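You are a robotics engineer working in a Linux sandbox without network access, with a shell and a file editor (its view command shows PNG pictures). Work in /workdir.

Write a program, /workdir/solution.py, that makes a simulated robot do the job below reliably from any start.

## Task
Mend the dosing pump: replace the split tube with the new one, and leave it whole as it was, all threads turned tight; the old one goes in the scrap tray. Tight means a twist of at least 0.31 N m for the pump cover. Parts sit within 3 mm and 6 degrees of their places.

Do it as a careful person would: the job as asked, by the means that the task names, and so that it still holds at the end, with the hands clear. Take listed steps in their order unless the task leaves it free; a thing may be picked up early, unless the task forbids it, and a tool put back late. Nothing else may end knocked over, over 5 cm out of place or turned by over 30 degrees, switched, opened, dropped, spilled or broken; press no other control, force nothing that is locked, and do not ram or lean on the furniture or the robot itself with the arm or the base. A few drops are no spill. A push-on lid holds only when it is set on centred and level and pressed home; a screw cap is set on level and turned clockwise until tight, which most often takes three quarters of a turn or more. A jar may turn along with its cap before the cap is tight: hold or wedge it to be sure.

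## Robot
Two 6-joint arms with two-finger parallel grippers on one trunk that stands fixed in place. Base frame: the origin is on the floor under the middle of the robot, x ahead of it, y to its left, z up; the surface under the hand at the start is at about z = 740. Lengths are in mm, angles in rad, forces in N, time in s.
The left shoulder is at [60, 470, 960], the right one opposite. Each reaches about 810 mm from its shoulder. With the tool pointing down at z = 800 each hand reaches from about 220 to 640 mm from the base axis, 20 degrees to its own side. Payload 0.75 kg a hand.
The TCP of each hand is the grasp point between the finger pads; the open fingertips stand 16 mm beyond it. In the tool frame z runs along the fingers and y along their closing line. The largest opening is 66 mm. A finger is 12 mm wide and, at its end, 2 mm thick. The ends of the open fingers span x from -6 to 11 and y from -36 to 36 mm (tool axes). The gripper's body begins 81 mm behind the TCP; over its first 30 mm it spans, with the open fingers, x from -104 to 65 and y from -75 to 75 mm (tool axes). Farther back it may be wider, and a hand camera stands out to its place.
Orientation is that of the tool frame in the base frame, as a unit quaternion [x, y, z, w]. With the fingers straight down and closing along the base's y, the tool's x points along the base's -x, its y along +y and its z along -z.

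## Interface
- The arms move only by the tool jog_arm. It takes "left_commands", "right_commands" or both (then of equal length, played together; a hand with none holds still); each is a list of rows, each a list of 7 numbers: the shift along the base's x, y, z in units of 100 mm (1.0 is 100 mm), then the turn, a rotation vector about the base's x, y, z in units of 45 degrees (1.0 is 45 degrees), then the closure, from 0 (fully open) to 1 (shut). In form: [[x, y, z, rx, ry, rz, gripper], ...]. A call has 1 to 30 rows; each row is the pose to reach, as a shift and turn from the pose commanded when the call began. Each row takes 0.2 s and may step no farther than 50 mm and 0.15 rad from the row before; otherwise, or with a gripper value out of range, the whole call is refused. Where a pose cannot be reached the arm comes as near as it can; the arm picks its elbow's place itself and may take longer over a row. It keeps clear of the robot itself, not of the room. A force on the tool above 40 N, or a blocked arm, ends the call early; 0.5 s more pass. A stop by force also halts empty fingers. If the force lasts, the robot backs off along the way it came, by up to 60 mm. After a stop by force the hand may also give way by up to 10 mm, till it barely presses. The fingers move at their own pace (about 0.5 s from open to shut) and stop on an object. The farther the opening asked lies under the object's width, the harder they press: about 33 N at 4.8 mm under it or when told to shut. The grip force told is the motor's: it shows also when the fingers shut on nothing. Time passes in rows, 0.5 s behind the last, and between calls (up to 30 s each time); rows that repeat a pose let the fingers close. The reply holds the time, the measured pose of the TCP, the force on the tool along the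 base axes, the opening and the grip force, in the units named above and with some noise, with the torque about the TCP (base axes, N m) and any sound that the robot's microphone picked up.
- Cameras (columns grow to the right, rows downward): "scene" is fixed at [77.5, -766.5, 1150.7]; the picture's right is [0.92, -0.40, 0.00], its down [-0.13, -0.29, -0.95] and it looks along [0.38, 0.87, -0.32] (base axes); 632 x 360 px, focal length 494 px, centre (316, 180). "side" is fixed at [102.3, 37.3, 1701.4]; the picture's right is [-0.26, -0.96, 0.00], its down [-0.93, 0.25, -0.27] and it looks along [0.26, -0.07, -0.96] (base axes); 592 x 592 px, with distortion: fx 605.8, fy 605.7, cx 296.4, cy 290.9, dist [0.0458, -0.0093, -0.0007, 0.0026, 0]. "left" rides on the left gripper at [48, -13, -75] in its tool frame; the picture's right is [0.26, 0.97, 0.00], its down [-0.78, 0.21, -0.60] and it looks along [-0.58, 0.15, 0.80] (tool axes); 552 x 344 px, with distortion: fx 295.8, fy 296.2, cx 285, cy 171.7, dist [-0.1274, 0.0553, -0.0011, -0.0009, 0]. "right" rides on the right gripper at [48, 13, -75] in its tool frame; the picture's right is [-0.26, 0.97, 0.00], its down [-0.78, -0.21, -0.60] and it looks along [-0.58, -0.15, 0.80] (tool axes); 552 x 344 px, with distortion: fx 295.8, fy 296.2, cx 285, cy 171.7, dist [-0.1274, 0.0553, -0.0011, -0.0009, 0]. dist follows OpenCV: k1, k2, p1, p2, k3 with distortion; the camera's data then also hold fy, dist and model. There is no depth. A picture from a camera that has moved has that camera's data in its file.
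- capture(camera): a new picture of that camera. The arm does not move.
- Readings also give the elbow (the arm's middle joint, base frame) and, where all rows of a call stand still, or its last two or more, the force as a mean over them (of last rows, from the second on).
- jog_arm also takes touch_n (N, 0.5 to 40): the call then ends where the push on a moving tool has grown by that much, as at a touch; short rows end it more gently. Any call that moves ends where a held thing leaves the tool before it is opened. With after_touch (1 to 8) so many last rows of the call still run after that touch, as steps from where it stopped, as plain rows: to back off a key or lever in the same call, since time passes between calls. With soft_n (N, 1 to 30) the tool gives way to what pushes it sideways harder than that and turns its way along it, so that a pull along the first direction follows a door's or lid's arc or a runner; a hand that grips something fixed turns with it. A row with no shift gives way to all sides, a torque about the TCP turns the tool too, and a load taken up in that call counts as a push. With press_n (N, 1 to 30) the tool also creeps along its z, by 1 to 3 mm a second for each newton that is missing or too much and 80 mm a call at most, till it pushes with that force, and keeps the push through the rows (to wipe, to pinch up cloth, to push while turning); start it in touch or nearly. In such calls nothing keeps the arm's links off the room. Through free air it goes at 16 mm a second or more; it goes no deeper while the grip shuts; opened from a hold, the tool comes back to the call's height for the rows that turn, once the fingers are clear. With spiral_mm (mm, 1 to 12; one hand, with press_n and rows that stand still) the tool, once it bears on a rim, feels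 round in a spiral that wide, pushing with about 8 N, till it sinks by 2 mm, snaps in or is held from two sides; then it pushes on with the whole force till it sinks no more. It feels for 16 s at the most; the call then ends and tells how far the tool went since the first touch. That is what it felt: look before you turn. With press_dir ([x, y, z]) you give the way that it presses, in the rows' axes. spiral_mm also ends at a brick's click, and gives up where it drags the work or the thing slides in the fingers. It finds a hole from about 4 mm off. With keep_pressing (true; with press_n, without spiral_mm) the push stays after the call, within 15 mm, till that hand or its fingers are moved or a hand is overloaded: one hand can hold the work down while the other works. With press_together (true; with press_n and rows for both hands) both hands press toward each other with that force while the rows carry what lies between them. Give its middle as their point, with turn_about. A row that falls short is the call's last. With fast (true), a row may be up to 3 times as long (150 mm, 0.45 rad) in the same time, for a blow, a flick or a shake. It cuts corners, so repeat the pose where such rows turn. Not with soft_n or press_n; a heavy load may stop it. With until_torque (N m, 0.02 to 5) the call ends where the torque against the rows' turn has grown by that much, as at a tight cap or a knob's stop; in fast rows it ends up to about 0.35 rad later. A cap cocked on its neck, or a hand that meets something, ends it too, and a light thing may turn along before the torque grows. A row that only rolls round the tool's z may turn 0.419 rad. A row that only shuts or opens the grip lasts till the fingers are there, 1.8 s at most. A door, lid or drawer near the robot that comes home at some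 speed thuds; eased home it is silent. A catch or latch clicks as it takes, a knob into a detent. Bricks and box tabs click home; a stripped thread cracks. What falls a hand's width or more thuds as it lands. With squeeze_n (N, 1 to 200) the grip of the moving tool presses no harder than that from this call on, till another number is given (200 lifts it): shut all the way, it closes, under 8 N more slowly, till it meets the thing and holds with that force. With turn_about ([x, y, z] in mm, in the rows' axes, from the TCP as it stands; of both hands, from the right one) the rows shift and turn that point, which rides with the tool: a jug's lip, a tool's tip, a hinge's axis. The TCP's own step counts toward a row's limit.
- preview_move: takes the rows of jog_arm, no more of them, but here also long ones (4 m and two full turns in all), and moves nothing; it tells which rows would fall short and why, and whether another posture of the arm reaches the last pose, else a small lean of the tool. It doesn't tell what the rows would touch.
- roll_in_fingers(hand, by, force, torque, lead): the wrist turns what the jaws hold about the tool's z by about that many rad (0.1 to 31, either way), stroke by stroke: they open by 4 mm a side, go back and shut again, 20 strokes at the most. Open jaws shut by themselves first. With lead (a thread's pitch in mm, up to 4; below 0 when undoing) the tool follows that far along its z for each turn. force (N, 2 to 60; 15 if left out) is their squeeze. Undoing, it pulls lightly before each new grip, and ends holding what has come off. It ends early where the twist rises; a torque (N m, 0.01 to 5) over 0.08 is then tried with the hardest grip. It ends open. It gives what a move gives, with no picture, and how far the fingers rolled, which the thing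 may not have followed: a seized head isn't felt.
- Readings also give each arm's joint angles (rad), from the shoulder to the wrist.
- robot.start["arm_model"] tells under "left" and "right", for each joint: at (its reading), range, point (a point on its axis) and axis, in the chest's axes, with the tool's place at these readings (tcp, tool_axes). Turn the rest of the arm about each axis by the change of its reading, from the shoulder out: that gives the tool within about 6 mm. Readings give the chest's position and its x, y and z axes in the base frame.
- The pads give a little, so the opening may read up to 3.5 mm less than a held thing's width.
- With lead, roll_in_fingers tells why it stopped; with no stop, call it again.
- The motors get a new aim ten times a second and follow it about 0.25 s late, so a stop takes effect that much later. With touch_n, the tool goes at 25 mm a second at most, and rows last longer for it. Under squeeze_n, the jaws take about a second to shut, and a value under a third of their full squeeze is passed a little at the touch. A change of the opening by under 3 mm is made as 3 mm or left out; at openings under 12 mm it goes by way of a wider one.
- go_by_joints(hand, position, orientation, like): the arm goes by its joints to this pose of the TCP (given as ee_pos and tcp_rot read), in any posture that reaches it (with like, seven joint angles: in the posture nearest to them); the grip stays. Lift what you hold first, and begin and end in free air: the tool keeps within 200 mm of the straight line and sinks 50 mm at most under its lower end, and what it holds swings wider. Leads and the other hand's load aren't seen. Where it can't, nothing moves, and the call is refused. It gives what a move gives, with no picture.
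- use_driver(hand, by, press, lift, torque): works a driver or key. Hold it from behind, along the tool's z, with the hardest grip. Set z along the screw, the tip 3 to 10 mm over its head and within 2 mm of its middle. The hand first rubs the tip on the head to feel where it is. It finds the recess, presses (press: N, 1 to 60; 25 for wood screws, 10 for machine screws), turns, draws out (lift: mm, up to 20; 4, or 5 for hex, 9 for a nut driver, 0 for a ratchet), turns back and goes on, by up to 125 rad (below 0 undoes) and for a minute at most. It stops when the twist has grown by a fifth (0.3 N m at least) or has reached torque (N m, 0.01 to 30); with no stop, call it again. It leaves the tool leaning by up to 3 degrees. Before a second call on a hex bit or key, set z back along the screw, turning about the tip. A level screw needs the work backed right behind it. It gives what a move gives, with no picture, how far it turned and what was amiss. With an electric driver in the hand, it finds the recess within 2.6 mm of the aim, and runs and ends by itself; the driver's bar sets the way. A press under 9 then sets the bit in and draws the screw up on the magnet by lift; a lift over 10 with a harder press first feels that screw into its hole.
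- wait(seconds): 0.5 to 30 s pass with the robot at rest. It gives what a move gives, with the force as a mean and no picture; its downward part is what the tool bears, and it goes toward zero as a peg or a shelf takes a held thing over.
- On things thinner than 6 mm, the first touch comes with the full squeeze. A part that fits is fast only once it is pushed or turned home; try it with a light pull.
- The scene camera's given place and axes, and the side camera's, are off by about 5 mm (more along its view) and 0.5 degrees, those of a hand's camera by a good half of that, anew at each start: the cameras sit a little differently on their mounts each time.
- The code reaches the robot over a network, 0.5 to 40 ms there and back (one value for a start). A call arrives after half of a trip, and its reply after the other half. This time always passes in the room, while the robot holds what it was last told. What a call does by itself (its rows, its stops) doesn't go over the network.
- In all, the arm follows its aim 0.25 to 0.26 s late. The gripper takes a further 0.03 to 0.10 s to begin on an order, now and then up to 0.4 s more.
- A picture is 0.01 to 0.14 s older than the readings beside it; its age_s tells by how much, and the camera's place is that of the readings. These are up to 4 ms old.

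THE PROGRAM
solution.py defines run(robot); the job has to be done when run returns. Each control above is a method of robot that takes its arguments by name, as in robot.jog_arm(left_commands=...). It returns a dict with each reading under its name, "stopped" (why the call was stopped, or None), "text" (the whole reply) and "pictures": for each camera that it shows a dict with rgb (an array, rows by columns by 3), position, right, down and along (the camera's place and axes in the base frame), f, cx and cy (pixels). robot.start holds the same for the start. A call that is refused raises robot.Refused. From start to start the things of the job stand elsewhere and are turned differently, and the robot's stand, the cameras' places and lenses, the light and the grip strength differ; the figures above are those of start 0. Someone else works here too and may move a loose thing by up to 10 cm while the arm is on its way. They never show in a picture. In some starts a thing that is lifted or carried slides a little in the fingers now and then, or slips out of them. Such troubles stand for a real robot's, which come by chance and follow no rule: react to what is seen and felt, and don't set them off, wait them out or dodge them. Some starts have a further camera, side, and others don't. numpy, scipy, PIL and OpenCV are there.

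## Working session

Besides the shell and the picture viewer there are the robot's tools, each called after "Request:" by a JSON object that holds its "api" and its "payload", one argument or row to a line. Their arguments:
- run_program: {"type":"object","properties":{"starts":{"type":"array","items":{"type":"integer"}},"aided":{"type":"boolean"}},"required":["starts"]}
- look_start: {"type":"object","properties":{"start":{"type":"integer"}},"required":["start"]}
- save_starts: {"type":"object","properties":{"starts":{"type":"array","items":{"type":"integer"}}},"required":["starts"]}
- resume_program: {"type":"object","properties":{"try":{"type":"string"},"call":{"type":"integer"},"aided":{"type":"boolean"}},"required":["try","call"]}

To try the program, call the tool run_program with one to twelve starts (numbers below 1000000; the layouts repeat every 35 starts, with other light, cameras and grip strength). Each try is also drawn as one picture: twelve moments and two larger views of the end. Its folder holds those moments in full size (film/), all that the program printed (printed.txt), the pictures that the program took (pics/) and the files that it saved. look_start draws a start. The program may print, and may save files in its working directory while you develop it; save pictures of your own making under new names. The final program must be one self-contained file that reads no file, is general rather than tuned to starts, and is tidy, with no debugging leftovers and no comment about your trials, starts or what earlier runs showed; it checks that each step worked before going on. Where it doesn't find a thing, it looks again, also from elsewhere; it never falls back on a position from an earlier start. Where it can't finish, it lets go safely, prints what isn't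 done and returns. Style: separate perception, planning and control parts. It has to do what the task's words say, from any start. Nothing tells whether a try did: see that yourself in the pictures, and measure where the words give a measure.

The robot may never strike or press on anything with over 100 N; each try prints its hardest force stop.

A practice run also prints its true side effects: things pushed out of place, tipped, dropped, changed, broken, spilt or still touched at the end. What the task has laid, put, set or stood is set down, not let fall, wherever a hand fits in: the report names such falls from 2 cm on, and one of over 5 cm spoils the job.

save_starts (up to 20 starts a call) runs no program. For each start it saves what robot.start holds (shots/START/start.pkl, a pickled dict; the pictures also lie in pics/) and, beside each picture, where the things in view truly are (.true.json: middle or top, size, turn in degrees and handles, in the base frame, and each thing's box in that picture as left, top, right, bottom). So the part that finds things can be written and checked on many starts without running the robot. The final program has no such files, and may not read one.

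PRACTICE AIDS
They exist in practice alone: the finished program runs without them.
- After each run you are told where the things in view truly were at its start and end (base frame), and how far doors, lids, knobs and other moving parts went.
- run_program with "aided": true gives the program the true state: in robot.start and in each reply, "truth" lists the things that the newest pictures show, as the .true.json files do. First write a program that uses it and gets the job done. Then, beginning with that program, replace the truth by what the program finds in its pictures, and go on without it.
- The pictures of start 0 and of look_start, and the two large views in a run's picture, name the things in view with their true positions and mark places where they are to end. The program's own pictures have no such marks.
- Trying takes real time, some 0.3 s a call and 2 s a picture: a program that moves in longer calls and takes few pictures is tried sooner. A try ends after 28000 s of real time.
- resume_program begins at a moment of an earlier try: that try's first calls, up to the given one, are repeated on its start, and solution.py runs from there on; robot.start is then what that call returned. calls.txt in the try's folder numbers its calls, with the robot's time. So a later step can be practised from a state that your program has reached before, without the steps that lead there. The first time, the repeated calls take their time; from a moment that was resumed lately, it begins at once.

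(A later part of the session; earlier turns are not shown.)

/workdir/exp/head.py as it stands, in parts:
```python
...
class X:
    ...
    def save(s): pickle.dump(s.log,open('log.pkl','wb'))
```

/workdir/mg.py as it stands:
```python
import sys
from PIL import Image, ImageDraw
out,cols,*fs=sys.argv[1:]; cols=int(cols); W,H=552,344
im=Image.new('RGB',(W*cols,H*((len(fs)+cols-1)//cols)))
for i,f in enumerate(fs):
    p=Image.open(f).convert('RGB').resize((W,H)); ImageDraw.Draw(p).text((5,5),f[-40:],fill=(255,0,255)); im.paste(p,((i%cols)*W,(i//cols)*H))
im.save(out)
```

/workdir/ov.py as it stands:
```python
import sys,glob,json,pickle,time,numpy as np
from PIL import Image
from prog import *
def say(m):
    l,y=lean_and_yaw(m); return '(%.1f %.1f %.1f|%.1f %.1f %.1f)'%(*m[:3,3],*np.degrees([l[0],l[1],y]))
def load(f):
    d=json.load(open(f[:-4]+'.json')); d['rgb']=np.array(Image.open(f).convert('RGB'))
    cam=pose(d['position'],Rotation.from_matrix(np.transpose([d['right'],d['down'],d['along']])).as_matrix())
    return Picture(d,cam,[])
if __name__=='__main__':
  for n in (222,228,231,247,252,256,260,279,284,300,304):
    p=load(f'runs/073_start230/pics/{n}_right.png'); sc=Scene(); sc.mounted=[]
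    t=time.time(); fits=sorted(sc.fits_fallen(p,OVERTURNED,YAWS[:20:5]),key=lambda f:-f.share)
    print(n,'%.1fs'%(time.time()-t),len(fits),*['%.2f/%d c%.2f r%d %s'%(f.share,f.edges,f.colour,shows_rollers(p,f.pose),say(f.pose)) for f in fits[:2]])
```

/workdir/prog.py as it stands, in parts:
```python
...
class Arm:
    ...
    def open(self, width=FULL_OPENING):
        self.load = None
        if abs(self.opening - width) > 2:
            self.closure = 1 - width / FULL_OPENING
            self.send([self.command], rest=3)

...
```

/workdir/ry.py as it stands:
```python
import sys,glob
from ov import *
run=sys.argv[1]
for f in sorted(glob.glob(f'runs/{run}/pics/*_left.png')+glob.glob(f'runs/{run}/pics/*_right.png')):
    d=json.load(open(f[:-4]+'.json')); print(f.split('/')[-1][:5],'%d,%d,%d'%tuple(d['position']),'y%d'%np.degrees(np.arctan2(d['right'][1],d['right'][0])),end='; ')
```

Request:
{"api": "run_program", "payload": {
  "starts": [294,295,296,297,298,299,300,301,302,303,304,305]
}}

```text
start 294: the program ran to its end; ended at 531 s after 388 calls; force stops 0; side effects: none; picture: runs/102_start294/film.png
truly, at the start (base frame, mm): dosing pump middle [428.0, 22.0, 789.0], turned -85.0 degrees; new tube middle [334.0, 134.0, 760.0], turned -86.0 degrees; pump rotor middle [443.0, 23.0, 825.0], turned -85.0 degrees; pump cover middle [443.0, 23.0, 849.0], turned -85.0 degrees; split tube middle [416.0, 20.0, 822.0], turned -85.0 degrees; scrap tray top [412.0, -170.0, 749.0], turned -86.0 degrees; scrap tray middle [412.0, -170.0, 760.0], turned -86.0 degrees; service tray middle [412.0, -21.0, 748.0], turned -86.0 degrees; blue coupling middle [361.0, -391.0, 748.0], turned 0.0 degrees; red coupling middle [447.0, -381.0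, 748.0], turned 0.0 degrees; detergent pack middle [564.0, -404.0, 822.0], turned -90.0 degrees; red coupling middle [318.0, -501.0, 748.0], turned 0.0 degrees
truly, at the end (base frame, mm): dosing pump middle [430.0, 21.0, 789.0], turned -85.0 degrees; new tube middle [419.0, 20.0, 822.0], turned -85.0 degrees; pump rotor middle [445.0, 22.0, 825.0], turned -81.0 degrees; pump cover middle [445.0, 22.0, 850.0], turned -84.0 degrees; split tube middle [412.0, -170.0, 764.0], turned -87.0 degrees; scrap tray top [413.0, -170.0, 749.0], turned -86.0 degrees; blue coupling middle [361.0, -391.0, 748.0], turned 0.0 degrees; red coupling middle [318.0, -501.0, 748.0], turned 0.0 degrees; red coupling middle [447.0, -381.0, 748.0], turned 0.0 degrees; black plug middle [275.0, -533.0, 748.0], turned 180.0 degrees; detergent pack middle [564.0, -404.0, 822.0], turned -90.0 degrees; scrap tray middle [413.0, -170.0, 760.0], turned -86.0 degrees; blue coupling middle [404.0, -551.0, 748.0], turned 0.0 degrees; rinse aid pack middle [564.0, -505.0, 822.0], turned -90.0 degrees; blue hose middle [362.0, -625.0, 744.0]; red hose middle [447.0, -615.0, 744.0]
Done: find the parts.
Done: take the cover off.
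Done: take the rotor out.
Done: put the split tube in the scrap tray.
Done: fit the new tube.
Done: fit the rotor.
Done: screw the cover on tight.

start 295: the program ran to its end; ended at 484 s after 336 calls; force stops 0; side effects: none; picture: runs/102_start295/film.png
truly, at the start (base frame, mm): dosing pump middle [501.0, -83.0, 789.0], turned -78.0 degrees; new tube middle [397.0, 52.0, 760.0], turned -90.0 degrees; pump rotor middle [515.0, -80.0, 825.0], turned -78.0 degrees; pump cover middle [515.0, -80.0, 849.0], turned -78.0 degrees; split tube middle [489.0, -86.0, 822.0], turned -78.0 degrees; scrap tray top [455.0, -255.0, 749.0], turned -90.0 degrees; scrap tray middle [455.0, -255.0, 760.0], turned -90.0 degrees; service tray middle [465.0, -107.0, 748.0], turned -90.0 degrees; blue coupling middle [411.0, -491.0, 748.0], turned 0.0 degrees; red coupling middle [497.0, -481.0, 748.0], turned 0.0 degrees
truly, at the end (base frame, mm): dosing pump middle [505.0, -86.0, 789.0], turned -83.0 degrees; new tube middle [494.0, -87.0, 822.0], turned -83.0 degrees; pump rotor middle [519.0, -84.0, 825.0], turned -83.0 degrees; pump cover middle [520.0, -84.0, 850.0], turned -82.0 degrees; split tube middle [459.0, -258.0, 764.0], turned -91.0 degrees; scrap tray top [456.0, -255.0, 749.0], turned -90.0 degrees; scrap tray middle [456.0, -255.0, 760.0], turned -90.0 degrees; blue coupling middle [411.0, -491.0, 748.0], turned 0.0 degrees; red coupling middle [497.0, -481.0, 748.0], turned 0.0 degrees; red coupling middle [368.0, -601.0, 748.0], turned 0.0 degrees; black plug middle [325.0, -633.0, 748.0], turned 180.0 degrees; service tray middle [465.0, -107.0, 748.0], turned -90.0 degrees; detergent pack middle [614.0, -505.0, 822.0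], turned -90.0 degrees
Done: find the parts.
Done: take the cover off.
Done: take the rotor out.
Done: put the split tube in the scrap tray.
Done: fit the new tube.
Done: fit the rotor.
Done: screw the cover on tight.

start 296: the program ran to its end; ended at 484 s after 336 calls; force stops 0; side effects: none; picture: runs/102_start296/film.png
truly, at the start (base frame, mm): dosing pump middle [459.0, 162.0, 789.0], turned -97.0 degrees; new tube middle [385.0, 291.0, 760.0], turned -91.0 degrees; pump rotor middle [474.0, 160.0, 825.0], turned -97.0 degrees; pump cover middle [474.0, 160.0, 849.0], turned -97.0 degrees; split tube middle [447.0, 164.0, 822.0], turned -97.0 degrees; scrap tray top [435.0, -19.0, 749.0], turned -91.0 degrees; scrap tray middle [435.0, -19.0, 760.0], turned -91.0 degrees; service tray middle [449.0, 129.0, 748.0], turned -91.0 degrees; blue coupling middle [411.0, -291.0, 748.0], turned 0.0 degrees; red coupling middle [497.0, -281.0, 748.0], turned 0.0 degrees; pump leaflet middle [736.0, 84.0, 873.0], turned -86.0 degrees; detergent pack middle [614.0, -304.0, 822.0], turned -90.0 degrees
truly, at the end (base frame, mm): dosing pump middle [460.0, 161.0, 789.0], turned -97.0 degrees; new tube middle [450.0, 162.0, 822.0], turned -97.0 degrees; pump rotor middle [475.0, 159.0, 825.0], turned -97.0 degrees; pump cover middle [475.0, 159.0, 850.0], turned -96.0 degrees; split tube middle [430.0, -15.0, 764.0], turned -91.0 degrees; scrap tray top [436.0, -20.0, 749.0], turned -91.0 degrees; red coupling middle [368.0, -401.0, 748.0], turned 0.0 degrees; black plug middle [325.0, -433.0, 748.0], turned 180.0 degrees; blue coupling middle [411.0, -291.0, 748.0], turned 0.0 degrees; blue coupling middle [454.0, -451.0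, 748.0], turned 0.0 degrees; red coupling middle [497.0, -281.0, 748.0], turned 0.0 degrees; blue hose middle [412.0, -525.0, 744.0]; detergent pack middle [614.0, -304.0, 822.0], turned -90.0 degrees; rinse aid pack middle [614.0, -405.0, 822.0], turned -90.0 degrees; red hose middle [497.0, -515.0, 744.0]; service tray middle [450.0, 128.0, 748.0], turned -91.0 degrees
Done: find the parts.
Done: take the cover off.
Done: take the rotor out.
Done: put the split tube in the scrap tray.
Done: fit the new tube.
Done: fit the rotor.
Done: screw the cover on tight.

start 297: the program ran to its end; ended at 535 s after 384 calls; force stops 0; side effects: none; picture: runs/102_start297/film.png
truly, at the start (base frame, mm): dosing pump middle [405.0, 26.0, 789.0], turned -73.0 degrees; new tube middle [376.0, 162.0, 760.0], turned -88.0 degrees; pump rotor middle [420.0, 31.0, 825.0], turned -73.0 degrees; pump cover middle [420.0, 31.0, 849.0], turned -73.0 degrees; split tube middle [394.0, 23.0, 822.0], turned -73.0 degrees; scrap tray top [443.0, -144.0, 749.0], turned -88.0 degrees; service tray middle [449.0, 5.0, 748.0], turned -88.0 degrees; scrap tray middle [443.0, -144.0, 760.0], turned -88.0 degrees; blue coupling middle [411.0, -441.0, 748.0], turned 0.0 degrees
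truly, at the end (base frame, mm): dosing pump middle [406.0, 25.0, 789.0], turned -71.0 degrees; new tube middle [397.0, 22.0, 822.0], turned -71.0 degrees; pump rotor middle [421.0, 30.0, 825.0], turned -68.0 degrees; pump cover middle [421.0, 30.0, 850.0], turned -72.0 degrees; split tube middle [445.0, -145.0, 764.0], turned -89.0 degrees; scrap tray top [444.0, -145.0, 749.0], turned -88.0 degrees; blue coupling middle [411.0, -441.0, 748.0], turned 0.0 degrees; red coupling middle [368.0, -551.0, 748.0], turned 0.0 degrees; red coupling middle [497.0, -431.0, 748.0], turned 0.0 degrees; black plug middle [325.0, -583.0, 748.0], turned 180.0 degrees; scrap tray middle [444.0, -145.0, 760.0], turned -88.0 degrees; detergent pack middle [614.0, -454.0, 822.0], turned -90.0 degrees; blue coupling middle [454.0, -601.0, 748.0], turned 0.0 degrees; rinse aid pack middle [614.0, -555.0, 822.0], turned -90.0 degrees
Done: find the parts.
Done: take the cover off.
Done: take the rotor out.
Done: put the split tube in the scrap tray.
Done: fit the new tube.
Done: fit the rotor.
Done: screw the cover on tight.

start 298: the program ran to its end; ended at 215 s after 138 calls; force stops 0; side effects: none; picture: runs/102_start298/film.png
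truly, at the start (base frame, mm): dosing pump middle [421.0, 28.0, 789.0], turned -70.0 degrees; new tube middle [393.0, 170.0, 760.0], turned -93.0 degrees; pump rotor middle [436.0, 33.0, 825.0], turned -70.0 degrees; pump cover middle [436.0, 33.0, 849.0], turned -70.0 degrees; split tube middle [410.0, 24.0, 822.0], turned -70.0 degrees; scrap tray top [432.0, -141.0, 749.0], turned -93.0 degrees; scrap tray middle [432.0, -141.0, 760.0], turned -93.0 degrees; service tray middle [451.0, 6.0, 748.0], turned -93.0 degrees; blue coupling middle [411.0, -391.0, 748.0], turned 0.0 degrees; red coupling middle [497.0, -381.0, 748.0], turned 0.0 degrees; detergent pack middle [615.0, -404.0, 822.0], turned -90.0 degrees
truly, at the end (base frame, mm): dosing pump middle [421.0, 28.0, 789.0], turned -70.0 degrees; new tube middle [393.0, 170.0, 760.0], turned -93.0 degrees; pump rotor middle [325.0, 428.0, 758.0], turned 111.0 degrees; pump cover middle [365.0, 324.0, 763.0], turned -88.0 degrees; split tube middle [411.0, 25.0, 830.0], turned -71.0 degrees; scrap tray top [432.0, -141.0, 749.0], turned -93.0 degrees; blue coupling middle [411.0, -391.0, 748.0], turned 0.0 degrees; red coupling middle [368.0, -501.0, 748.0], turned 0.0 degrees; black plug middle [325.0, -533.0, 748.0], turned -180.0 degrees; red coupling middle [497.0, -381.0, 748.0], turned 0.0 degrees; scrap tray middle [432.0, -141.0, 760.0], turned -93.0 degrees; blue coupling middle [454.0, -551.0, 748.0], turned 0.0 degrees; detergent pack middle [615.0, -404.0, 822.0], turned -90.0 degrees; rinse aid pack middle [615.0, -505.0, 822.0], turned -90.0 degrees; blue hose middle [412.0, -625.0, 744.0]; red hose middle [497.0, -615.0, 744.0]
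Done: find the parts.
Done: take the cover off.
Done: take the rotor out.
Setback: no hand can move the split tube.
Setback: no hand can move the split tube.
Setback: no hand can move the split tube.
Setback: no hand can move the split tube.
Setback: no hand can move the split tube.
Setback: no hand can move the split tube.
Not done: put the split tube in the scrap tray.
Not done: fit the new tube.
Not done: fit the rotor.
Not done: screw the cover on tight.

start 299: the program ran to its end; ended at 510 s after 373 calls; force stops 0; side effects: none; picture: runs/102_start299/film.png
truly, at the start (base frame, mm): dosing pump middle [372.0, 53.0, 789.0], turned -91.0 degrees; new tube middle [350.0, 186.0, 760.0], turned -93.0 degrees; pump rotor middle [387.0, 52.0, 825.0], turned -91.0 degrees; pump cover middle [387.0, 52.0, 849.0], turned -91.0 degrees; split tube middle [360.0, 53.0, 822.0], turned -91.0 degrees; scrap tray top [389.0, -125.0, 749.0], turned -93.0 degrees; scrap tray middle [389.0, -125.0, 760.0], turned -93.0 degrees; service tray middle [408.0, 22.0, 748.0], turned -93.0 degrees; blue coupling middle [361.0, -391.0, 748.0], turned 0.0 degrees; red coupling middle [447.0, -381.0, 748.0], turned 0.0 degrees; pump leaflet middle [685.0, 109.0, 873.0], turned -89.0 degrees; detergent pack middle [564.0, -404.0, 822.0], turned -90.0 degrees; red coupling middle [318.0, -501.0, 748.0], turned 0.0 degrees
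truly, at the end (base frame, mm): dosing pump middle [373.0, 51.0, 789.0], turned -91.0 degrees; new tube middle [363.0, 51.0, 822.0], turned -91.0 degrees; pump rotor middle [388.0, 51.0, 825.0], turned -89.0 degrees; pump cover middle [388.0, 50.0, 850.0], turned -90.0 degrees; split tube middle [393.0, -130.0, 764.0], turned -94.0 degrees; scrap tray top [389.0, -127.0, 749.0], turned -93.0 degrees; blue coupling middle [361.0, -391.0, 748.0], turned 0.0 degrees; red coupling middle [318.0, -501.0, 748.0], turned 0.0 degrees; red coupling middle [447.0, -381.0, 748.0], turned 0.0 degrees; black plug middle [275.0, -533.0, 748.0], turned 180.0 degrees; detergent pack middle [564.0, -404.0, 822.0], turned -90.0 degrees; blue coupling middle [404.0, -551.0, 748.0], turned 0.0 degrees; rinse aid pack middle [564.0, -505.0, 822.0], turned -90.0 degrees; scrap tray middle [389.0, -127.0, 760.0], turned -93.0 degrees; blue hose middle [362.0, -625.0, 744.0]; red hose middle [447.0, -615.0, 744.0]
Done: find the parts.
Done: take the cover off.
Done: take the rotor out.
Done: put the split tube in the scrap tray.
Done: fit the new tube.
Done: fit the rotor.
Done: screw the cover on tight.

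start 300: the program ran to its end; ended at 502 s after 363 calls; force stops 0; side effects: none; picture: runs/102_start300/film.png
truly, at the start (base frame, mm): dosing pump middle [369.0, -96.0, 789.0], turned -95.0 degrees; new tube middle [343.0, 39.0, 760.0], turned -92.0 degrees; pump rotor middle [384.0, -97.0, 825.0], turned -95.0 degrees; pump cover middle [384.0, -97.0, 849.0], turned -95.0 degrees; split tube middle [357.0, -95.0, 822.0], turned -95.0 degrees; scrap tray top [387.0, -271.0, 749.0], turned -92.0 degrees; scrap tray middle [387.0, -271.0, 760.0], turned -92.0 degrees; detergent pack middle [564.0, -505.0, 822.0], turned -90.0 degrees; red coupling middle [447.0, -481.0, 748.0], turned 0.0 degrees; blue coupling middle [361.0, -491.0, 748.0], turned 0.0 degrees; service tray middle [403.0, -124.0, 748.0], turned -92.0 degrees; rinse aid pack middle [564.0, -606.0, 822.0], turned -90.0 degrees; red coupling middle [318.0, -601.0, 748.0], turned 0.0 degrees; pump leaflet middle [705.0, -90.0, 873.0], turned -98.0 degrees; blue coupling middle [404.0, -651.0, 748.0], turned 0.0 degrees; black plug middle [275.0, -633.0, 748.0], turned 180.0 degrees
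truly, at the end (base frame, mm): dosing pump middle [370.0, -96.0, 789.0], turned -95.0 degrees; new tube middle [359.0, -95.0, 822.0], turned -96.0 degrees; pump rotor middle [384.0, -98.0, 825.0], turned -97.0 degrees; pump cover middle [385.0, -97.0, 850.0], turned -93.0 degrees; split tube middle [382.0, -276.0, 764.0], turned -93.0 degrees; scrap tray top [388.0, -271.0, 749.0], turned -92.0 degrees; scrap tray middle [388.0, -271.0, 760.0], turned -92.0 degrees; blue coupling middle [361.0, -491.0, 748.0], turned 0.0 degrees; red coupling middle [447.0, -481.0, 748.0], turned 0.0 degrees; service tray middle [404.0, -124.0, 748.0], turned -92.0 degrees; detergent pack middle [564.0, -505.0, 822.0], turned -90.0 degrees; red coupling middle [318.0, -601.0, 748.0], turned 0.0 degrees; black plug middle [275.0, -633.0, 748.0], turned 180.0 degrees; rinse aid pack middle [564.0, -606.0, 822.0], turned -90.0 degrees; blue coupling middle [404.0, -651.0, 748.0], turned 0.0 degrees
Done: find the parts.
Done: take the cover off.
Done: take the rotor out.
Done: put the split tube in the scrap tray.
Done: fit the new tube.
Done: fit the rotor.
Done: screw the cover on tight.

start 301: the program ran to its end; ended at 538 s after 388 calls; force stops 0; side effects: none; picture: runs/102_start301/film.png
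truly, at the start (base frame, mm): dosing pump middle [387.0, 2.0, 789.0], turned -84.0 degrees; new tube middle [345.0, 160.0, 760.0], turned -92.0 degrees; pump rotor middle [402.0, 4.0, 825.0], turned -84.0 degrees; pump cover middle [402.0, 4.0, 849.0], turned -84.0 degrees; split tube middle [375.0, 1.0, 822.0], turned -84.0 degrees; scrap tray top [390.0, -150.0, 749.0], turned -92.0 degrees; scrap tray middle [390.0, -150.0, 760.0], turned -92.0 degrees; service tray middle [406.0, -3.0, 748.0], turned -92.0 degrees; blue coupling middle [361.0, -391.0, 748.0], turned 0.0 degrees; red coupling middle [447.0, -381.0, 748.0], turned 0.0 degrees; detergent pack middle [564.0, -404.0, 822.0], turned -90.0 degrees
truly, at the end (base frame, mm): dosing pump middle [389.0, 0.0, 789.0], turned -84.0 degrees; new tube middle [379.0, -1.0, 822.0], turned -83.0 degrees; pump rotor middle [404.0, 2.0, 825.0], turned -82.0 degrees; pump cover middle [404.0, 2.0, 850.0], turned -82.0 degrees; split tube middle [393.0, -153.0, 764.0], turned -93.0 degrees; scrap tray top [391.0, -151.0, 749.0], turned -92.0 degrees; blue coupling middle [361.0, -391.0, 748.0], turned 0.0 degrees; red coupling middle [447.0, -381.0, 748.0], turned 0.0 degrees; red coupling middle [318.0, -501.0, 748.0], turned 0.0 degrees; detergent pack middle [564.0, -404.0, 822.0], turned -90.0 degrees; black plug middle [275.0, -533.0, 748.0], turned 180.0 degrees; scrap tray middle [391.0, -151.0, 760.0], turned -92.0 degrees; blue coupling middle [404.0, -551.0, 748.0], turned 0.0 degrees; rinse aid pack middle [564.0, -505.0, 822.0], turned -90.0 degrees; blue hose middle [362.0, -625.0, 744.0]; red hose middle [447.0, -615.0, 744.0]
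Done: find the parts.
Done: take the cover off.
Done: take the rotor out.
Done: put the split tube in the scrap tray.
Done: fit the new tube.
Done: fit the rotor.
Done: screw the cover on tight.

start 302: the program ran to its end; ended at 488 s after 353 calls; force stops 0; side effects: none; picture: runs/102_start302/film.png
truly, at the start (base frame, mm): dosing pump middle [368.0, 13.0, 789.0], turned -81.0 degrees; new tube middle [431.0, 155.0, 760.0], turned -77.0 degrees; pump rotor middle [383.0, 16.0, 825.0], turned -81.0 degrees; pump cover middle [383.0, 16.0, 849.0], turned -81.0 degrees; split tube middle [356.0, 11.0, 822.0], turned -81.0 degrees; scrap tray top [404.0, -166.0, 749.0], turned -86.0 degrees; scrap tray middle [404.0, -166.0, 760.0], turned -86.0 degrees; service tray middle [405.0, -17.0, 748.0], turned -86.0 degrees; blue coupling middle [361.0, -391.0, 748.0], turned 0.0 degrees; red coupling middle [447.0, -381.0, 748.0], turned 0.0 degrees; detergent pack middle [564.0, -404.0, 822.0], turned -90.0 degrees
truly, at the end (base frame, mm): dosing pump middle [369.0, 12.0, 789.0], turned -81.0 degrees; new tube middle [359.0, 11.0, 822.0], turned -81.0 degrees; pump rotor middle [384.0, 15.0, 825.0], turned -79.0 degrees; pump cover middle [384.0, 15.0, 850.0], turned -80.0 degrees; split tube middle [404.0, -170.0, 764.0], turned -87.0 degrees; scrap tray top [405.0, -167.0, 749.0], turned -86.0 degrees; blue coupling middle [361.0, -391.0, 748.0], turned 0.0 degrees; red coupling middle [447.0, -381.0, 748.0], turned 0.0 degrees; red coupling middle [318.0, -501.0, 748.0], turned 0.0 degrees; detergent pack middle [564.0, -404.0, 822.0], turned -90.0 degrees; black plug middle [275.0, -533.0, 748.0], turned 180.0 degrees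; scrap tray middle [405.0, -167.0, 760.0], turned -86.0 degrees; blue coupling middle [404.0, -551.0, 748.0], turned 0.0 degrees; rinse aid pack middle [564.0, -505.0, 822.0], turned -90.0 degrees; blue hose middle [362.0, -625.0, 744.0]; red hose middle [447.0, -615.0, 744.0]
Done: find the parts.
Done: take the cover off.
Done: take the rotor out.
Done: put the split tube in the scrap tray.
Done: fit the new tube.
Done: fit the rotor.
Done: screw the cover on tight.

start 303: the program ran to its end; ended at 517 s after 353 calls; force stops 0; side effects: none; picture: runs/102_start303/film.png
truly, at the start (base frame, mm): dosing pump middle [452.0, -26.0, 789.0], turned -87.0 degrees; new tube middle [388.0, 139.0, 760.0], turned 82.0 degrees; pump rotor middle [467.0, -25.0, 825.0], turned -87.0 degrees; pump cover middle [467.0, -25.0, 849.0], turned -87.0 degrees; split tube middle [440.0, -27.0, 822.0], turned -87.0 degrees; scrap tray top [390.0, -187.0, 749.0], turned -91.0 degrees; scrap tray middle [390.0, -187.0, 760.0], turned -91.0 degrees; service tray middle [403.0, -40.0, 748.0], turned -91.0 degrees; blue coupling middle [361.0, -391.0, 748.0], turned 0.0 degrees; red coupling middle [447.0, -381.0, 748.0], turned 0.0 degrees; detergent pack middle [564.0, -404.0, 822.0], turned -90.0 degrees; pump leaflet middle [684.0, -1.0, 873.0], turned -85.0 degrees; red coupling middle [318.0, -501.0, 748.0], turned 0.0 degrees
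truly, at the end (base frame, mm): dosing pump middle [453.0, -25.0, 789.0], turned -87.0 degrees; new tube middle [442.0, -25.0, 822.0], turned -86.0 degrees; pump rotor middle [468.0, -24.0, 825.0], turned -89.0 degrees; pump cover middle [468.0, -24.0, 850.0], turned -86.0 degrees; split tube middle [387.0, -188.0, 764.0], turned -91.0 degrees; scrap tray top [391.0, -187.0, 749.0], turned -91.0 degrees; blue coupling middle [361.0, -391.0, 748.0], turned 0.0 degrees; red coupling middle [318.0, -501.0, 748.0], turned 0.0 degrees; red coupling middle [447.0, -381.0, 748.0], turned 0.0 degrees; black plug middle [275.0, -533.0, 748.0], turned 180.0 degrees; scrap tray middle [391.0, -187.0, 760.0], turned -91.0 degrees; detergent pack middle [564.0, -404.0, 822.0], turned -90.0 degrees; blue coupling middle [404.0, -551.0, 748.0], turned 0.0 degrees; rinse aid pack middle [564.0, -505.0, 822.0], turned -90.0 degrees; blue hose middle [362.0, -625.0, 744.0]; red hose middle [447.0, -615.0, 744.0]
Done: find the parts.
Done: take the cover off.
Done: take the rotor out.
Done: put the split tube in the scrap tray.
Done: fit the new tube.
Done: fit the rotor.
Done: screw the cover on tight.

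start 304: the program ran to its end; ended at 503 s after 337 calls; force stops 0; side effects: none; picture: runs/102_start304/film.png
truly, at the start (base frame, mm): dosing pump middle [394.0, 79.0, 789.0], turned -97.0 degrees; new tube middle [446.0, 244.0, 760.0], turned 63.0 degrees; pump rotor middle [409.0, 77.0, 825.0], turned -97.0 degrees; pump cover middle [409.0, 77.0, 849.0], turned -97.0 degrees; split tube middle [382.0, 80.0, 822.0], turned -97.0 degrees; scrap tray top [410.0, -72.0, 749.0], turned -91.0 degrees; scrap tray middle [410.0, -72.0, 760.0], turned -91.0 degrees; service tray middle [422.0, 76.0, 748.0], turned -91.0 degrees; blue coupling middle [361.0, -341.0, 748.0], turned 0.0 degrees; red coupling middle [447.0, -331.0, 748.0], turned 0.0 degrees; detergent pack middle [564.0, -355.0, 822.0], turned -90.0 degrees; pump leaflet middle [703.0, 124.0, 873.0], turned -93.0 degrees; red coupling middle [318.0, -451.0, 748.0], turned 0.0 degrees
truly, at the end (base frame, mm): dosing pump middle [396.0, 77.0, 789.0], turned -97.0 degrees; new tube middle [385.0, 78.0, 822.0], turned -97.0 degrees; pump rotor middle [410.0, 76.0, 825.0], turned -96.0 degrees; pump cover middle [411.0, 76.0, 850.0], turned -95.0 degrees; split tube middle [408.0, -75.0, 764.0], turned -91.0 degrees; scrap tray top [411.0, -73.0, 749.0], turned -91.0 degrees; blue coupling middle [361.0, -341.0, 748.0], turned 0.0 degrees; red coupling middle [318.0, -451.0, 748.0], turned 0.0 degrees; black plug middle [275.0, -483.0, 748.0], turned 180.0 degrees; red coupling middle [447.0, -331.0, 748.0], turned 0.0 degrees; blue coupling middle [404.0, -501.0, 748.0], turned 0.0 degrees; detergent pack middle [564.0, -355.0, 822.0], turned -90.0 degrees; rinse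 aid pack middle [564.0, -456.0, 822.0], turned -90.0 degrees; blue hose middle [362.0, -575.0, 744.0]; red hose middle [447.0, -565.0, 744.0]; service tray middle [423.0, 75.0, 748.0], turned -91.0 degrees
Done: find the parts.
Done: take the cover off.
Done: take the rotor out.
Done: put the split tube in the scrap tray.
Done: fit the new tube.
Done: fit the rotor.
Done: screw the cover on tight.

start 305: the program ran to its end; ended at 535 s after 374 calls; force stops 0; side effects: none; picture: runs/102_start305/film.png
truly, at the start (base frame, mm): dosing pump middle [392.0, -18.0, 789.0], turned -99.0 degrees; new tube middle [337.0, 109.0, 760.0], turned -88.0 degrees; pump rotor middle [407.0, -21.0, 825.0], turned -99.0 degrees; pump cover middle [407.0, -21.0, 849.0], turned -99.0 degrees; split tube middle [380.0, -16.0, 822.0], turned -99.0 degrees; scrap tray top [406.0, -197.0, 749.0], turned -88.0 degrees; scrap tray middle [406.0, -197.0, 760.0], turned -88.0 degrees; service tray middle [411.0, -49.0, 748.0], turned -88.0 degrees; blue coupling middle [361.0, -391.0, 748.0], turned 0.0 degrees; red coupling middle [447.0, -381.0, 748.0], turned 0.0 degrees; detergent pack middle [564.0, -404.0, 822.0], turned -90.0 degrees; red coupling middle [318.0, -501.0, 748.0], turned 0.0 degrees; rinse aid pack middle [564.0, -505.0, 822.0], turned -90.0 degrees; pump leaflet middle [720.0, -34.0, 873.0], turned -89.0 degrees; black plug middle [275.0, -533.0, 748.0], turned 180.0 degrees; blue coupling middle [404.0, -551.0, 748.0], turned 0.0 degrees
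truly, at the end (base frame, mm): dosing pump middle [393.0, -19.0, 789.0], turned -99.0 degrees; new tube middle [383.0, -17.0, 822.0], turned -100.0 degrees; pump rotor middle [408.0, -22.0, 825.0], turned -99.0 degrees; pump cover middle [408.0, -22.0, 850.0], turned -101.0 degrees; split tube middle [402.0, -200.0, 764.0], turned -88.0 degrees; scrap tray top [407.0, -196.0, 749.0], turned -88.0 degrees; blue coupling middle [361.0, -391.0, 748.0], turned 0.0 degrees; red coupling middle [447.0, -381.0, 748.0], turned 0.0 degrees; red coupling middle [318.0, -501.0, 748.0], turned 0.0 degrees; scrap tray middle [407.0, -196.0, 760.0], turned -88.0 degrees; detergent pack middle [564.0, -404.0, 822.0], turned -90.0 degrees; black plug middle [275.0, -533.0, 748.0], turned 180.0 degrees; blue coupling middle [404.0, -551.0, 748.0], turned 0.0 degrees; rinse aid pack middle [564.0, -505.0, 822.0], turned -90.0 degrees; blue hose middle [362.0, -625.0, 744.0]; red hose middle [447.0, -615.0, 744.0]
Done: find the parts.
Done: take the cover off.
Done: take the rotor out.
Done: put the split tube in the scrap tray.
Done: fit the new tube.
Done: fit the rotor.
Done: screw the cover on tight.
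```

```bash
cd /workdir && python3 ry.py 102_start298; echo; sed -n '/^def plan_hold/,/^def plan_landing/p' prog.py | head -90; sed -n '/def hangs_on_rotor/,/^    def [a-g,i-z]/p' prog.py; f=($(ls runs/102_start298/pics/*_left.png | tail -3)); python3 mg.py v/a.png 2 ${f[@]} $(ls runs/102_start298/film/* | tail -3 | head -1); ls runs/102_start298/film
```

```text
000_l 280,115,1092 y104; 000_r 283,-104,1056 y75; 003_l 282,-12,1072 y104; 006_l 322,117,1053 y105; 010_r 308,-57,1052 y75; 012_r 276,-108,1074 y75; 014_r 272,-104,1074 y74; 018_l 184,109,1068 y104; 022_r 267,-318,1111 y75; 024_r 226,-238,1113 y75; 028_l 273,383,1109 y104; 030_l 232,303,1115 y104; 034_l 411,96,1007 y35; 038_l 405,72,967 y32; 054_l 385,85,1009 y43; 058_l 398,66,970 y40; 074_l 477,85,1004 y-34; 079_l 459,69,972 y-36; 091_l 384,49,962 y67; 099_l 353,368,914 y13; 110_l 273,377,1115 y104; 112_l 237,297,1110 y104; 116_l 444,-21,984 y-164; 119_l 443,-5,947 y-166; 135_l 429,-11,946 y-165; 144_l 321,464,904 y12; 154_r 272,-104,1072 y75; 157_r 350,63,983 y3; 
def plan_hold(arms, scene, part, target=None, former=None):
    """The arm, and the tool's pose in the part's frame, that take a part where it is and bring it to a target.

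    The tool may lean about its closing line to gain reach or room, best with the camera on the upper side.
    A twofold part may be taken for its half turn. A former choice stands unless another is clearly better.
    """
    halves = (0, np.pi) if part.twofold and target is not None and not scene.is_on_pump(part) else (0,)
    options = []
    for arm, half, yaw, lean in product(arms, halves, part.grips, np.radians(np.arange(-25, 50, 5))):
        hold = aim(part.handle, yaw) @ pose(rotation=turn((0, lean, 0)))
        tools = [scene.poses[part] @ lifted(0, half) @ hold] + ([] if target is None else [target @ hold])
        if max(map(arm.kinematics.span, tools)) < SPAN_LIMIT + 15:
            cost = (lean / (0.35 if lean > 0 else 0.18)) ** 2 + sum(awkwardness(arm, scene, part, m) for m in tools)
            cost += half
            cost -= former is not None and arm is former.arm and not half and np.allclose(hold, former.hold)
            options.append((cost, tools, Choice(arm, hold, half)))
    for _, tools, choice in sorted(options, key=lambda option: option[0]):
        if all(map(choice.arm.kinematics.allows, tools)):
            return choice
    raise Setback(f"no hand can move the {part.name}")


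def plan_spot(arm, scene, room, radius, spare=0.0):
    """A free place on the near part of the table for a round thing, if possible leaving room for a spare radius."""
    span = length(table_grid(TABLE_Z + 40 + WRIST) - arm.kinematics.shoulder)
    ahead = TABLE_GRID[..., 0] - scene.poses[SCRAP_TRAY][0, 3]
    allowed = (span > 250) & (span < 550) & (ahead > -112) & (ahead < 15) & (room > 15)
    places, room = TABLE_GRID[allowed][::3], room[allowed][::3]
    if not (room > radius - 6).any():
        return None
    left_over = np.minimum(room, length(places[:, None] - places) - radius).max(1) - spare
    margin = np.minimum(np.minimum(room - radius, np.maximum(left_over, 0)), 25)
    return places[np.argmax(margin - 0.03 * length(places - scene.poses[PUMP][:2, 3]) - 0.03 * ahead[allowed][::3])]


def plan_landing(arm, target):
    def hangs_on_rotor(self, picture, tube):
        """Whether the tube is seen under the raised rotor rather than down in the pump."""
        up = self.fit(picture, tube, facing(self.poses[ROTOR], self.poses[PUMP]), HUNG)
        down = self.fit(picture, tube, self.poses[PUMP] @ lifted(2), HUNG)
        return up.share * up.colour > down.share * down.colour

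    def room(self, picture):
00_0s.png
01_22s.png
02_33s.png
03_56s.png
04_69s.png
05_85s.png
06_101s.png
07_120s.png
08_138s.png
09_162s.png
10_181s.png
11_215s.png
```

View /workdir/v/a.png

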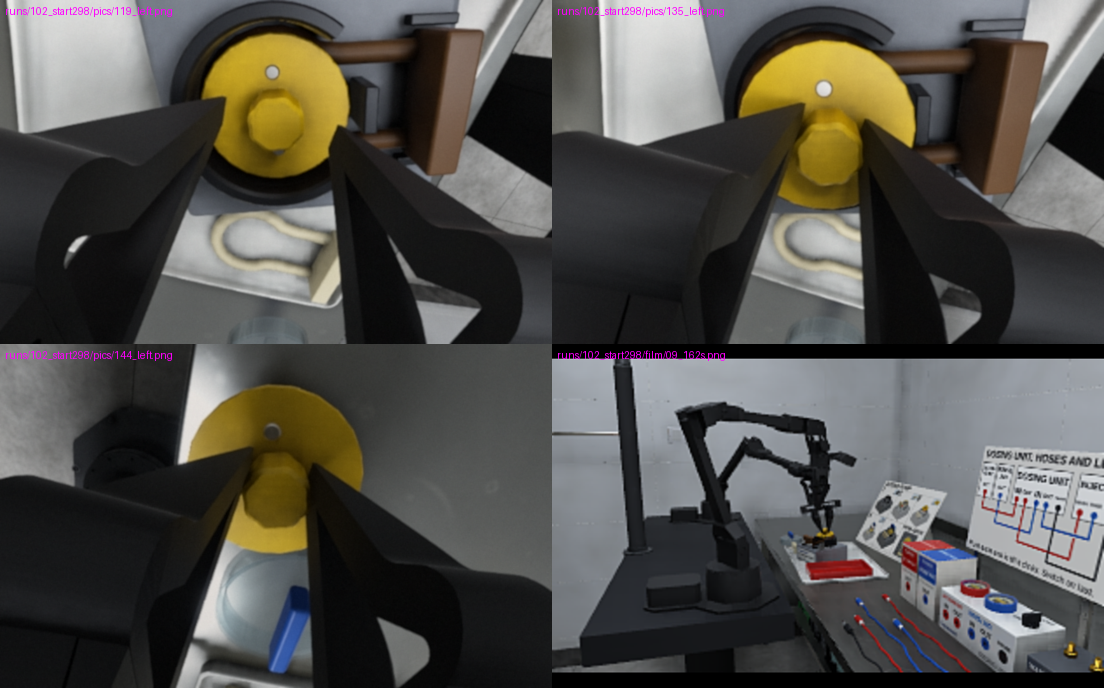

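```bash
cd /workdir && python3 - <<'E'
from PIL import Image
a=Image.open('runs/102_start298/pics/157_right.png').resize((1104,688),Image.LANCZOS); a.save('v/a.png')
E
sed -n '/^class Scene/,/def hangs_on_rotor/p' prog.py; sed -n '/^def awkwardness/,/^def plan_hold/p' prog.py | head -30
```

```text
class Scene:
    """Where the parts were last seen. The mounted ones sit in the pump and move with it."""

    def __init__(self):
        self.poses = {}
        self.mounted = [OLD_TUBE, ROTOR, COVER]
        self.rotor_fell = False

    def group(self, part):
        """The parts that move with a part, with their poses in its frame."""
        members = [part] + (self.mounted if part is PUMP else [])
        return {member: inverse(self.poses[part]) @ self.poses[member] if part in self.poses else np.eye(4)
                for member in members}

    def put(self, part, m):
        self.poses.update({member: rigid(m @ offset) for member, offset in self.group(part).items()})

    def flip_rotor(self):
        """Goes back to knowing the overturned rotor as the rotor, upside down."""
        if OVERTURNED in self.poses:
            self.poses[ROTOR] = self.poses.pop(OVERTURNED) @ FLIP

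    def unmount(self, *parts):
        self.mounted = [part for part in self.mounted if part not in parts]

    def in_pump(self, part):
        return inverse(self.poses[PUMP]) @ self.poses[part]

    def is_on_pump(self, part, within=10):
        x, y, z = self.in_pump(part)[:3, 3]
        return np.hypot(x, y) < within and abs(z) < 25

    def has_stayed(self, part, before):
        return length(apply(before, part.middle) - apply(self.poses[part], part.middle)) < 25

    def is_inside_pump(self, part, m):
        middle = apply(inverse(self.poses.get(PUMP, np.eye(4))) @ m, [part.middle])
        return part is not PUMP and PUMP.shape.clearance(middle) < -10

    def is_scrapped(self, part):
        points = apply(inverse(self.poses[SCRAP_TRAY]) @ self.poses[part], part.shape.points)
        return (np.abs(points) < SCRAP_TRAY.shape.points.max(0) + (3, 3, 20)).all()

    def top_of(self, part):
        return apply(self.poses[part], part.shape.points)[:, 2].max()

    def fit(self, picture, part, guess, search, frame=None):
        view, group = inverse(picture.camera), self.group(part)
        others = picture.fingers + [(other.shape, view @ m) for other, m in self.poses.items() if other not in group]
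        if part is PUMP and COVER in group:
            others.append((COVER.shape, view @ guess @ group.pop(COVER)))
        bodies = [(member.shape, offset) for member, offset in group.items()]
        frame = view @ (guess if frame is None else frame)
        fit = fit_outline(picture, bodies, view @ guess, others, search, frame, part.blur)
        if part is COVER and fit.share < 0.85:
            matt = fit_outline(picture, [(MATT_WING, np.eye(4))], view @ guess, others, search, frame, part.blur)
            fit = matt if matt.share > fit.share else fit
        if part is ROTOR:
            fit = fit_outline(picture, bodies, turned_to_pins(picture, fit.pose, others), others, NEAR)
        return fit._replace(pose=picture.camera @ fit.pose)

    def accept(self, part, fits, share=None):
        """Takes the first fit that shows the part, or a later one that is clearly better.

        Shadows falsify colours, so a better outline makes up for a wrong colour.
        """
        share = share or part.proof
        fits = [fit for fit in fits if fit.edges >= 30 and fit.share > share + 0.15 * (fit.colour < 0.12)]

        def merit(fit):
            shown = min(1, 2 * fit.edges / max(other.edges for other in fits))
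            return shown * (fit.share + 0.3 * fit.colour) + 0.08 * (fit is fits[0]) - 0.15 * tilt_of(fit.pose)

        if fits:
            m = max(fits, key=merit).pose
            self.put(part, facing(m, self.poses.get(part, m)) if part.twofold else m)
        return bool(fits)

    def fits_near(self, picture, part, guess):
        if part in (PUMP, SCRAP_TRAY, PACK):
            return [self.fit(picture, part, guess, WIDE)]
        level = pivoted(guess, -lean_and_yaw(guess)[0], apply(guess, part.middle))
        return [self.fit(picture, part, level, LEVEL), self.fit(picture, part, guess, ASKEW)]

    def fits_anywhere(self, picture, part):
        group = [(member.shape, offset) for member, offset in self.group(part).items()]
        heights = [TRAY_Z - part.foot]
        if part in self.poses and self.poses[part][2, 3] > heights[0] + 30:
            heights.append(PUMP_Z + 5)
        guesses = [guess for height in heights for guess in match_colours(picture, group, height)]
        fits = [fit for guess in guesses if picture.shows(part, guess) for fit in self.fits_near(picture, part, guess)]
        return [fit for fit in fits
                if fit.share > part.proof + 0.07 and fit.colour > 0.12 and not self.is_inside_pump(part, fit.pose)]

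    def fits_fallen(self, picture, part, yaws=(0,)):
        """Fits of a round part that has come to rest level or on its rim."""
        places = match_colours(picture, [(part.shape, np.eye(4))], TRAY_Z - part.foot)[:3]
        guesses = [pivoted(m @ lifted(0, yaw), tip, apply(m, part.middle))
                   for m in places if picture.shows(part, m) for yaw, tip in product(yaws, TIPS + [np.zeros(3)])]
        fits = [self.fit(picture, part, guess, ASKEW) for guess in guesses]
        return [fit for fit in fits if abs(apply(fit.pose, part.shape.points)[:, 2].min() - TRAY_Z) < 15]

    def find(self, picture, part):
        """Seeks a part where it was last seen, and in the whole picture unless it plainly is there."""
        if part is ROTOR and self.rotor_fell and self.find_overturned(picture):
            raise Setback("the rotor lies upside down")
        fits = self.fits_near(picture, part, self.poses[part]) if part in self.poses else []
        if not any(fit.share > part.proof + 0.27 and fit.edges > 50 and fit.colour > 0.25 for fit in fits):
            fits += self.fits_anywhere(picture, part)
        return self.accept(part, fits) or part is ROTOR and self.accept(part, self.fits_fallen(picture, part), 0.8)

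    def find_overturned(self, picture):
        rotor = self.poses.pop(ROTOR)
        fits = self.fits_fallen(picture, OVERTURNED, YAWS[:20:5])
        if not self.accept(OVERTURNED, [fit for fit in fits if shows_rollers(picture, fit.pose)], share=0.72):
            self.poses[ROTOR] = rotor
        return OVERTURNED in self.poses

    def find_offered(self, picture, part):
        """Seeks a part in the other hand, whose readings may be centimetres off."""
        guesses = [self.poses[part] @ pose((x, y, 0)) for x, y in product((0, -18, 18, -36, 36), repeat=2)]
        return self.accept(part, [self.fit(picture, part, guess, WIDE) for guess in guesses])

    def find_cover_on_pump(self, picture, wound):
        """Seeks the cover level on its thread; one that is hardly wound on may lie in another pose on the pump."""
        height = THREAD_START * np.clip(1 - wound / THREAD_TURN, 0, 1)
        guess = self.poses[PUMP] @ lifted(height, yaw_of(self.in_pump(COVER)))
        return (self.accept(COVER, [self.fit(picture, COVER, guess, CENTRED)], share=0.6 if wound > 0.6 else 0.85)
                or self.find(picture, COVER) and self.is_on_pump(COVER))

    def refine(self, picture, part):
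        """Measures a part that was just seen from about the same place."""
        fits = [self.fit(picture, part, self.poses[part], STEADY if part is COVER else NEAR)]
        if fits[0].share < 0.6:
            fits += self.fits_near(picture, part, self.poses[part])
        return self.accept(part, fits, share=0.45)

    def refine_pump(self, picture):
        """Measures the pump under a held part, which hides much of it."""
        fits = [self.fit(picture, PUMP, self.poses[PUMP], STEADY)]
        if fits[0].share < PUMP.proof:
            fits.append(self.fit(picture, PUMP, self.poses[PUMP], NUDGED))
        return self.accept(PUMP, fits, share=0.24)

    def refine_held(self, picture, part, tool):
        """Measures a part in the fingers. The narrow wing shows only large tilts of the cover."""
        searches = (HELD_FAST, HELD) if part is COVER else (HELD,)
        return self.accept(part, [self.fit(picture, part, self.poses[part], search, tool) for search in searches])

    def find_swung(self, picture, part, tool):
        """Seeks a held part that has swung round between the pads."""
        guesses = [pivoted(self.poses[part], angle * tool[:3, 1], tool[:3, 3]) for angle in np.linspace(-1.5, 1.5, 13)]
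        return self.accept(part, [self.fit(picture, part, guess, HELD, tool) for guess in guesses], share=0.85)

    def hangs_on_rotor(self, picture, tube):
def awkwardness(arm, scene, part, tool):
    """A cost for an arm that is stretched or folded, and for a hand that has no room."""
    span = arm.kinematics.span(moved(tool, (0, 0, 30)))
    crowding = max(2 - hand_clearance(scene, part, tool), 0)
    return (max(span - 550, 310 - span, 0) / 30) ** 2 + span / 2000 + 2 * crowding


def headroom(scene, load, points):
    """How far points could sink and still pass safely over the table and the parts under them."""
    room = points[:, 2].min() - (TABLE_Z + 40)
    for part, m in scene.poses.items():
        over = (np.abs(apply(inverse(m), points) - part.middle) < part.size / 2 + 25)[:, :2].all(1)
        if part is not load and over.any():
            room = min(room, points[over, 2].min() - (scene.top_of(part) + 18))
    return room


def plan_transit(arm, scene, goal):
    """The corners of an empty hand's way to a goal: up, over everything known, and down."""
    safe = max(map(scene.top_of, scene.poses), default=TABLE_Z) + 36
    return [at_height(m, safe) for m in (arm.pose, goal) if m[2, 3] < safe - 5] + [goal]


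def plan_carry(arm, scene, goal):
    """The corners of a held part's way to a goal. It keeps low, so that the part cannot fall far."""
    points = np.vstack([hand_points(arm.load.width), apply(arm.load_pose, arm.load.bulk)])
    steps = [arm.pose] + arm.kinematics.path(arm.pose, goal, arm.joints)
    lowest = [step[2, 3] - headroom(scene, arm.load, apply(step, points)) for step in steps]
    legs = np.maximum(lowest[:-1], lowest[1:]).clip(min(arm.pose[2, 3], goal[2, 3]))
    legs = np.minimum(np.maximum.accumulate(legs), np.maximum.accumulate(legs[::-1])[::-1])
```

View /workdir/v/a.png

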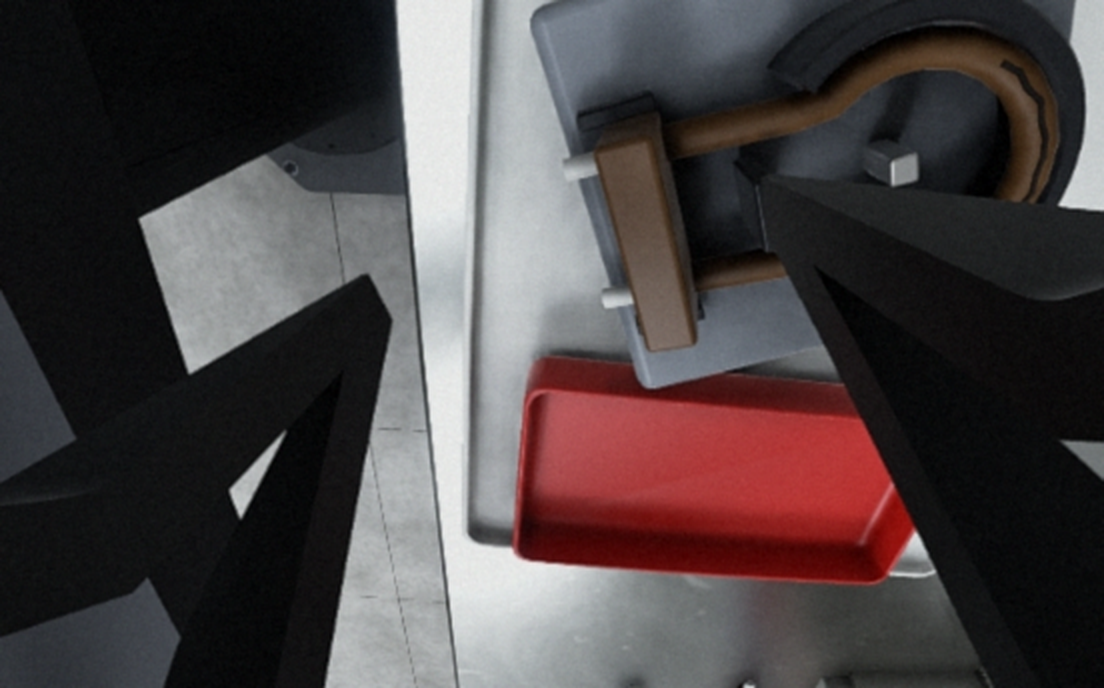

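Request:
{"api": "save_starts", "payload": {
  "starts": [298]
}}

```text
shots/298: start.pkl, pics/000_scene.true.json, pics/000_right.true.json, pics/000_left.true.json, pics/000_side.true.json
```

```bash
cd /workdir && cat runs/102_start298/pics/157_right.json; echo; sed -n '/^class Picture/,/^    def [a-z]/p' prog.py; sed -n '/    def chain/,/^def awkwardness/p' prog.py | grep -n "def span" -A32; grep -n "^ASKEW\|^LEVEL \|^WIDE\|^SPAN_LIMIT\|^OLD_TUBE" -A1 prog.py; grep -n "def grips" -A4 prog.py; grep -n "grips" prog.py | head -3
```

```text
{"position": [350.4, 63.9, 983.7], "right": [0.9976, 0.0578, -0.039], "down": [0.0697, -0.843, 0.5334], "along": [-0.0021, -0.5348, -0.845], "f": 295.8, "cx": 285.0, "cy": 171.7, "fy": 296.2, "dist": [-0.1274, 0.0553, -0.0011, -0.0009, 0], "model": "radial", "age_s": 0.088}
class Picture:
    """A picture freed of its colour cast, with its camera and the fingers in it."""

    def __init__(self, data, camera=None, fingers=()):
        self.camera, self.fingers = camera, list(fingers)
        self.focal = np.array([data["f"], data.get("fy", data["f"])])
        self.centre = np.array([data["cx"], data["cy"]])
        self.distortion = np.array(data.get("dist", np.zeros(5)), float)
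        rgb = np.asarray(data["rgb"], np.float32)
        self.size = np.array(rgb.shape[1::-1])
        smooth = cv2.GaussianBlur(rgb, (0, 0), 1.2)[::2, ::2].reshape(-1, 3)
        low, high = smooth.min(1), smooth.max(1)
        greys = smooth[(low > 45) & (high < 248) & (low > 0.68 * high)]
        cast = np.ones(3)
        if len(greys) > 100:
            greys = greys[greys.mean(1) >= np.median(greys.mean(1))]
            cast = np.median(greys / greys.mean(1, keepdims=True), axis=0)
        white = np.percentile(smooth.mean(1), 93) + 1
        self.shades = (np.minimum(rgb / cast, 255 / cast.max()) / white @ OPPONENT.T).astype(np.float32)
        self.uncovered = np.ones(rgb.shape[:2], np.float32)
        for shape, m in self.fingers:
            self.cover(shape, m)

    def cover(self, shape, m):
57:    def span(self, tool):
58-        return length(wrist_of(tool) - self.shoulder)
59-
60-    def within_reach(self, tool, centre=None):
61-        """The pose, leaning outward about the TCP or another point by as little as lets the arm reach it."""
62-        axis = unit(np.cross(tool[:3, 3] - self.shoulder, (0, 0, 1)))
63-        for _ in range(200):
64-            if self.span(tool) <= SPAN_LIMIT:
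65-                break
66-            tool = pivoted(tool, 0.004 * axis, tool[:3, 3] if centre is None else centre)
67-        return tool
68-
69-    def allows(self, tool):
70-        tool = self.within_reach(tool)
71-        joints = self.solve(tool, self.zero)
72-        margin = np.minimum(joints - self.ranges[:, 0], self.ranges[:, 1] - joints)
73-        return margin.min() > 0.2 and length(self.forward(joints)[:3, 3] - tool[:3, 3]) < 1
74-
75-
76-def hand_clearance(scene, part, tool):
77-    """How near the opened hand comes to the table and to everything but the part."""
78-    points = apply(tool, hand_points(part.opening))
79-    return min([points[:, 2].min() - TABLE_Z] + [
80-        other.shape.clearance(apply(inverse(m), points))
81-        for other, m in scene.poses.items() if other is not part and other not in scene.mounted])
82-
83-
84-def awkwardness(arm, scene, part, tool):
290:OLD_TUBE = Part("split tube", tube_solids(BROWN), handle=(0, -71.75, 26), width=14, opening=34)
291-NEW_TUBE = Part("new tube", tube_solids(CREAM), handle=(0, -71.75, 26), width=14, opening=34)
--
340:WIDE = Search((22, 15, 10, 7, 5, 3, 2.5), (30, 30, 30, 0.05, 0.05, 0.15))
341:ASKEW = Search(WIDE.reaches, (30, 30, 30, 0.2, 0.2, 0.15))
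342-NEAR = Search((10, 7, 5, 3, 2.5), (3, 3, 3, 0.006, 0.006, 0.03))
--
346:LEVEL = Search(WIDE.reaches, (30, 30, 10, 0.005, 0.005, 0.15))
347-HUNG = Search((14, 10, 7, 4, 3), (1, 1, 1, 0.03, 0.05, 0.1))
--
780:SPAN_LIMIT = 600.0      # from the shoulder to the wrist, with the elbow still bent
781-ELBOW_LIMIT = 0.24
232:    handle, grips: where the fingers take it, and the hand's yaws there (degrees; at 0 they close along y).
237:                 handle=(0, 0, 0), grips=(0, 180), width=0.0, opening=FULL_OPENING):
240:        self.handle, self.grips, self.width, self.opening = np.array(handle, float), np.radians(grips), width, opening
```

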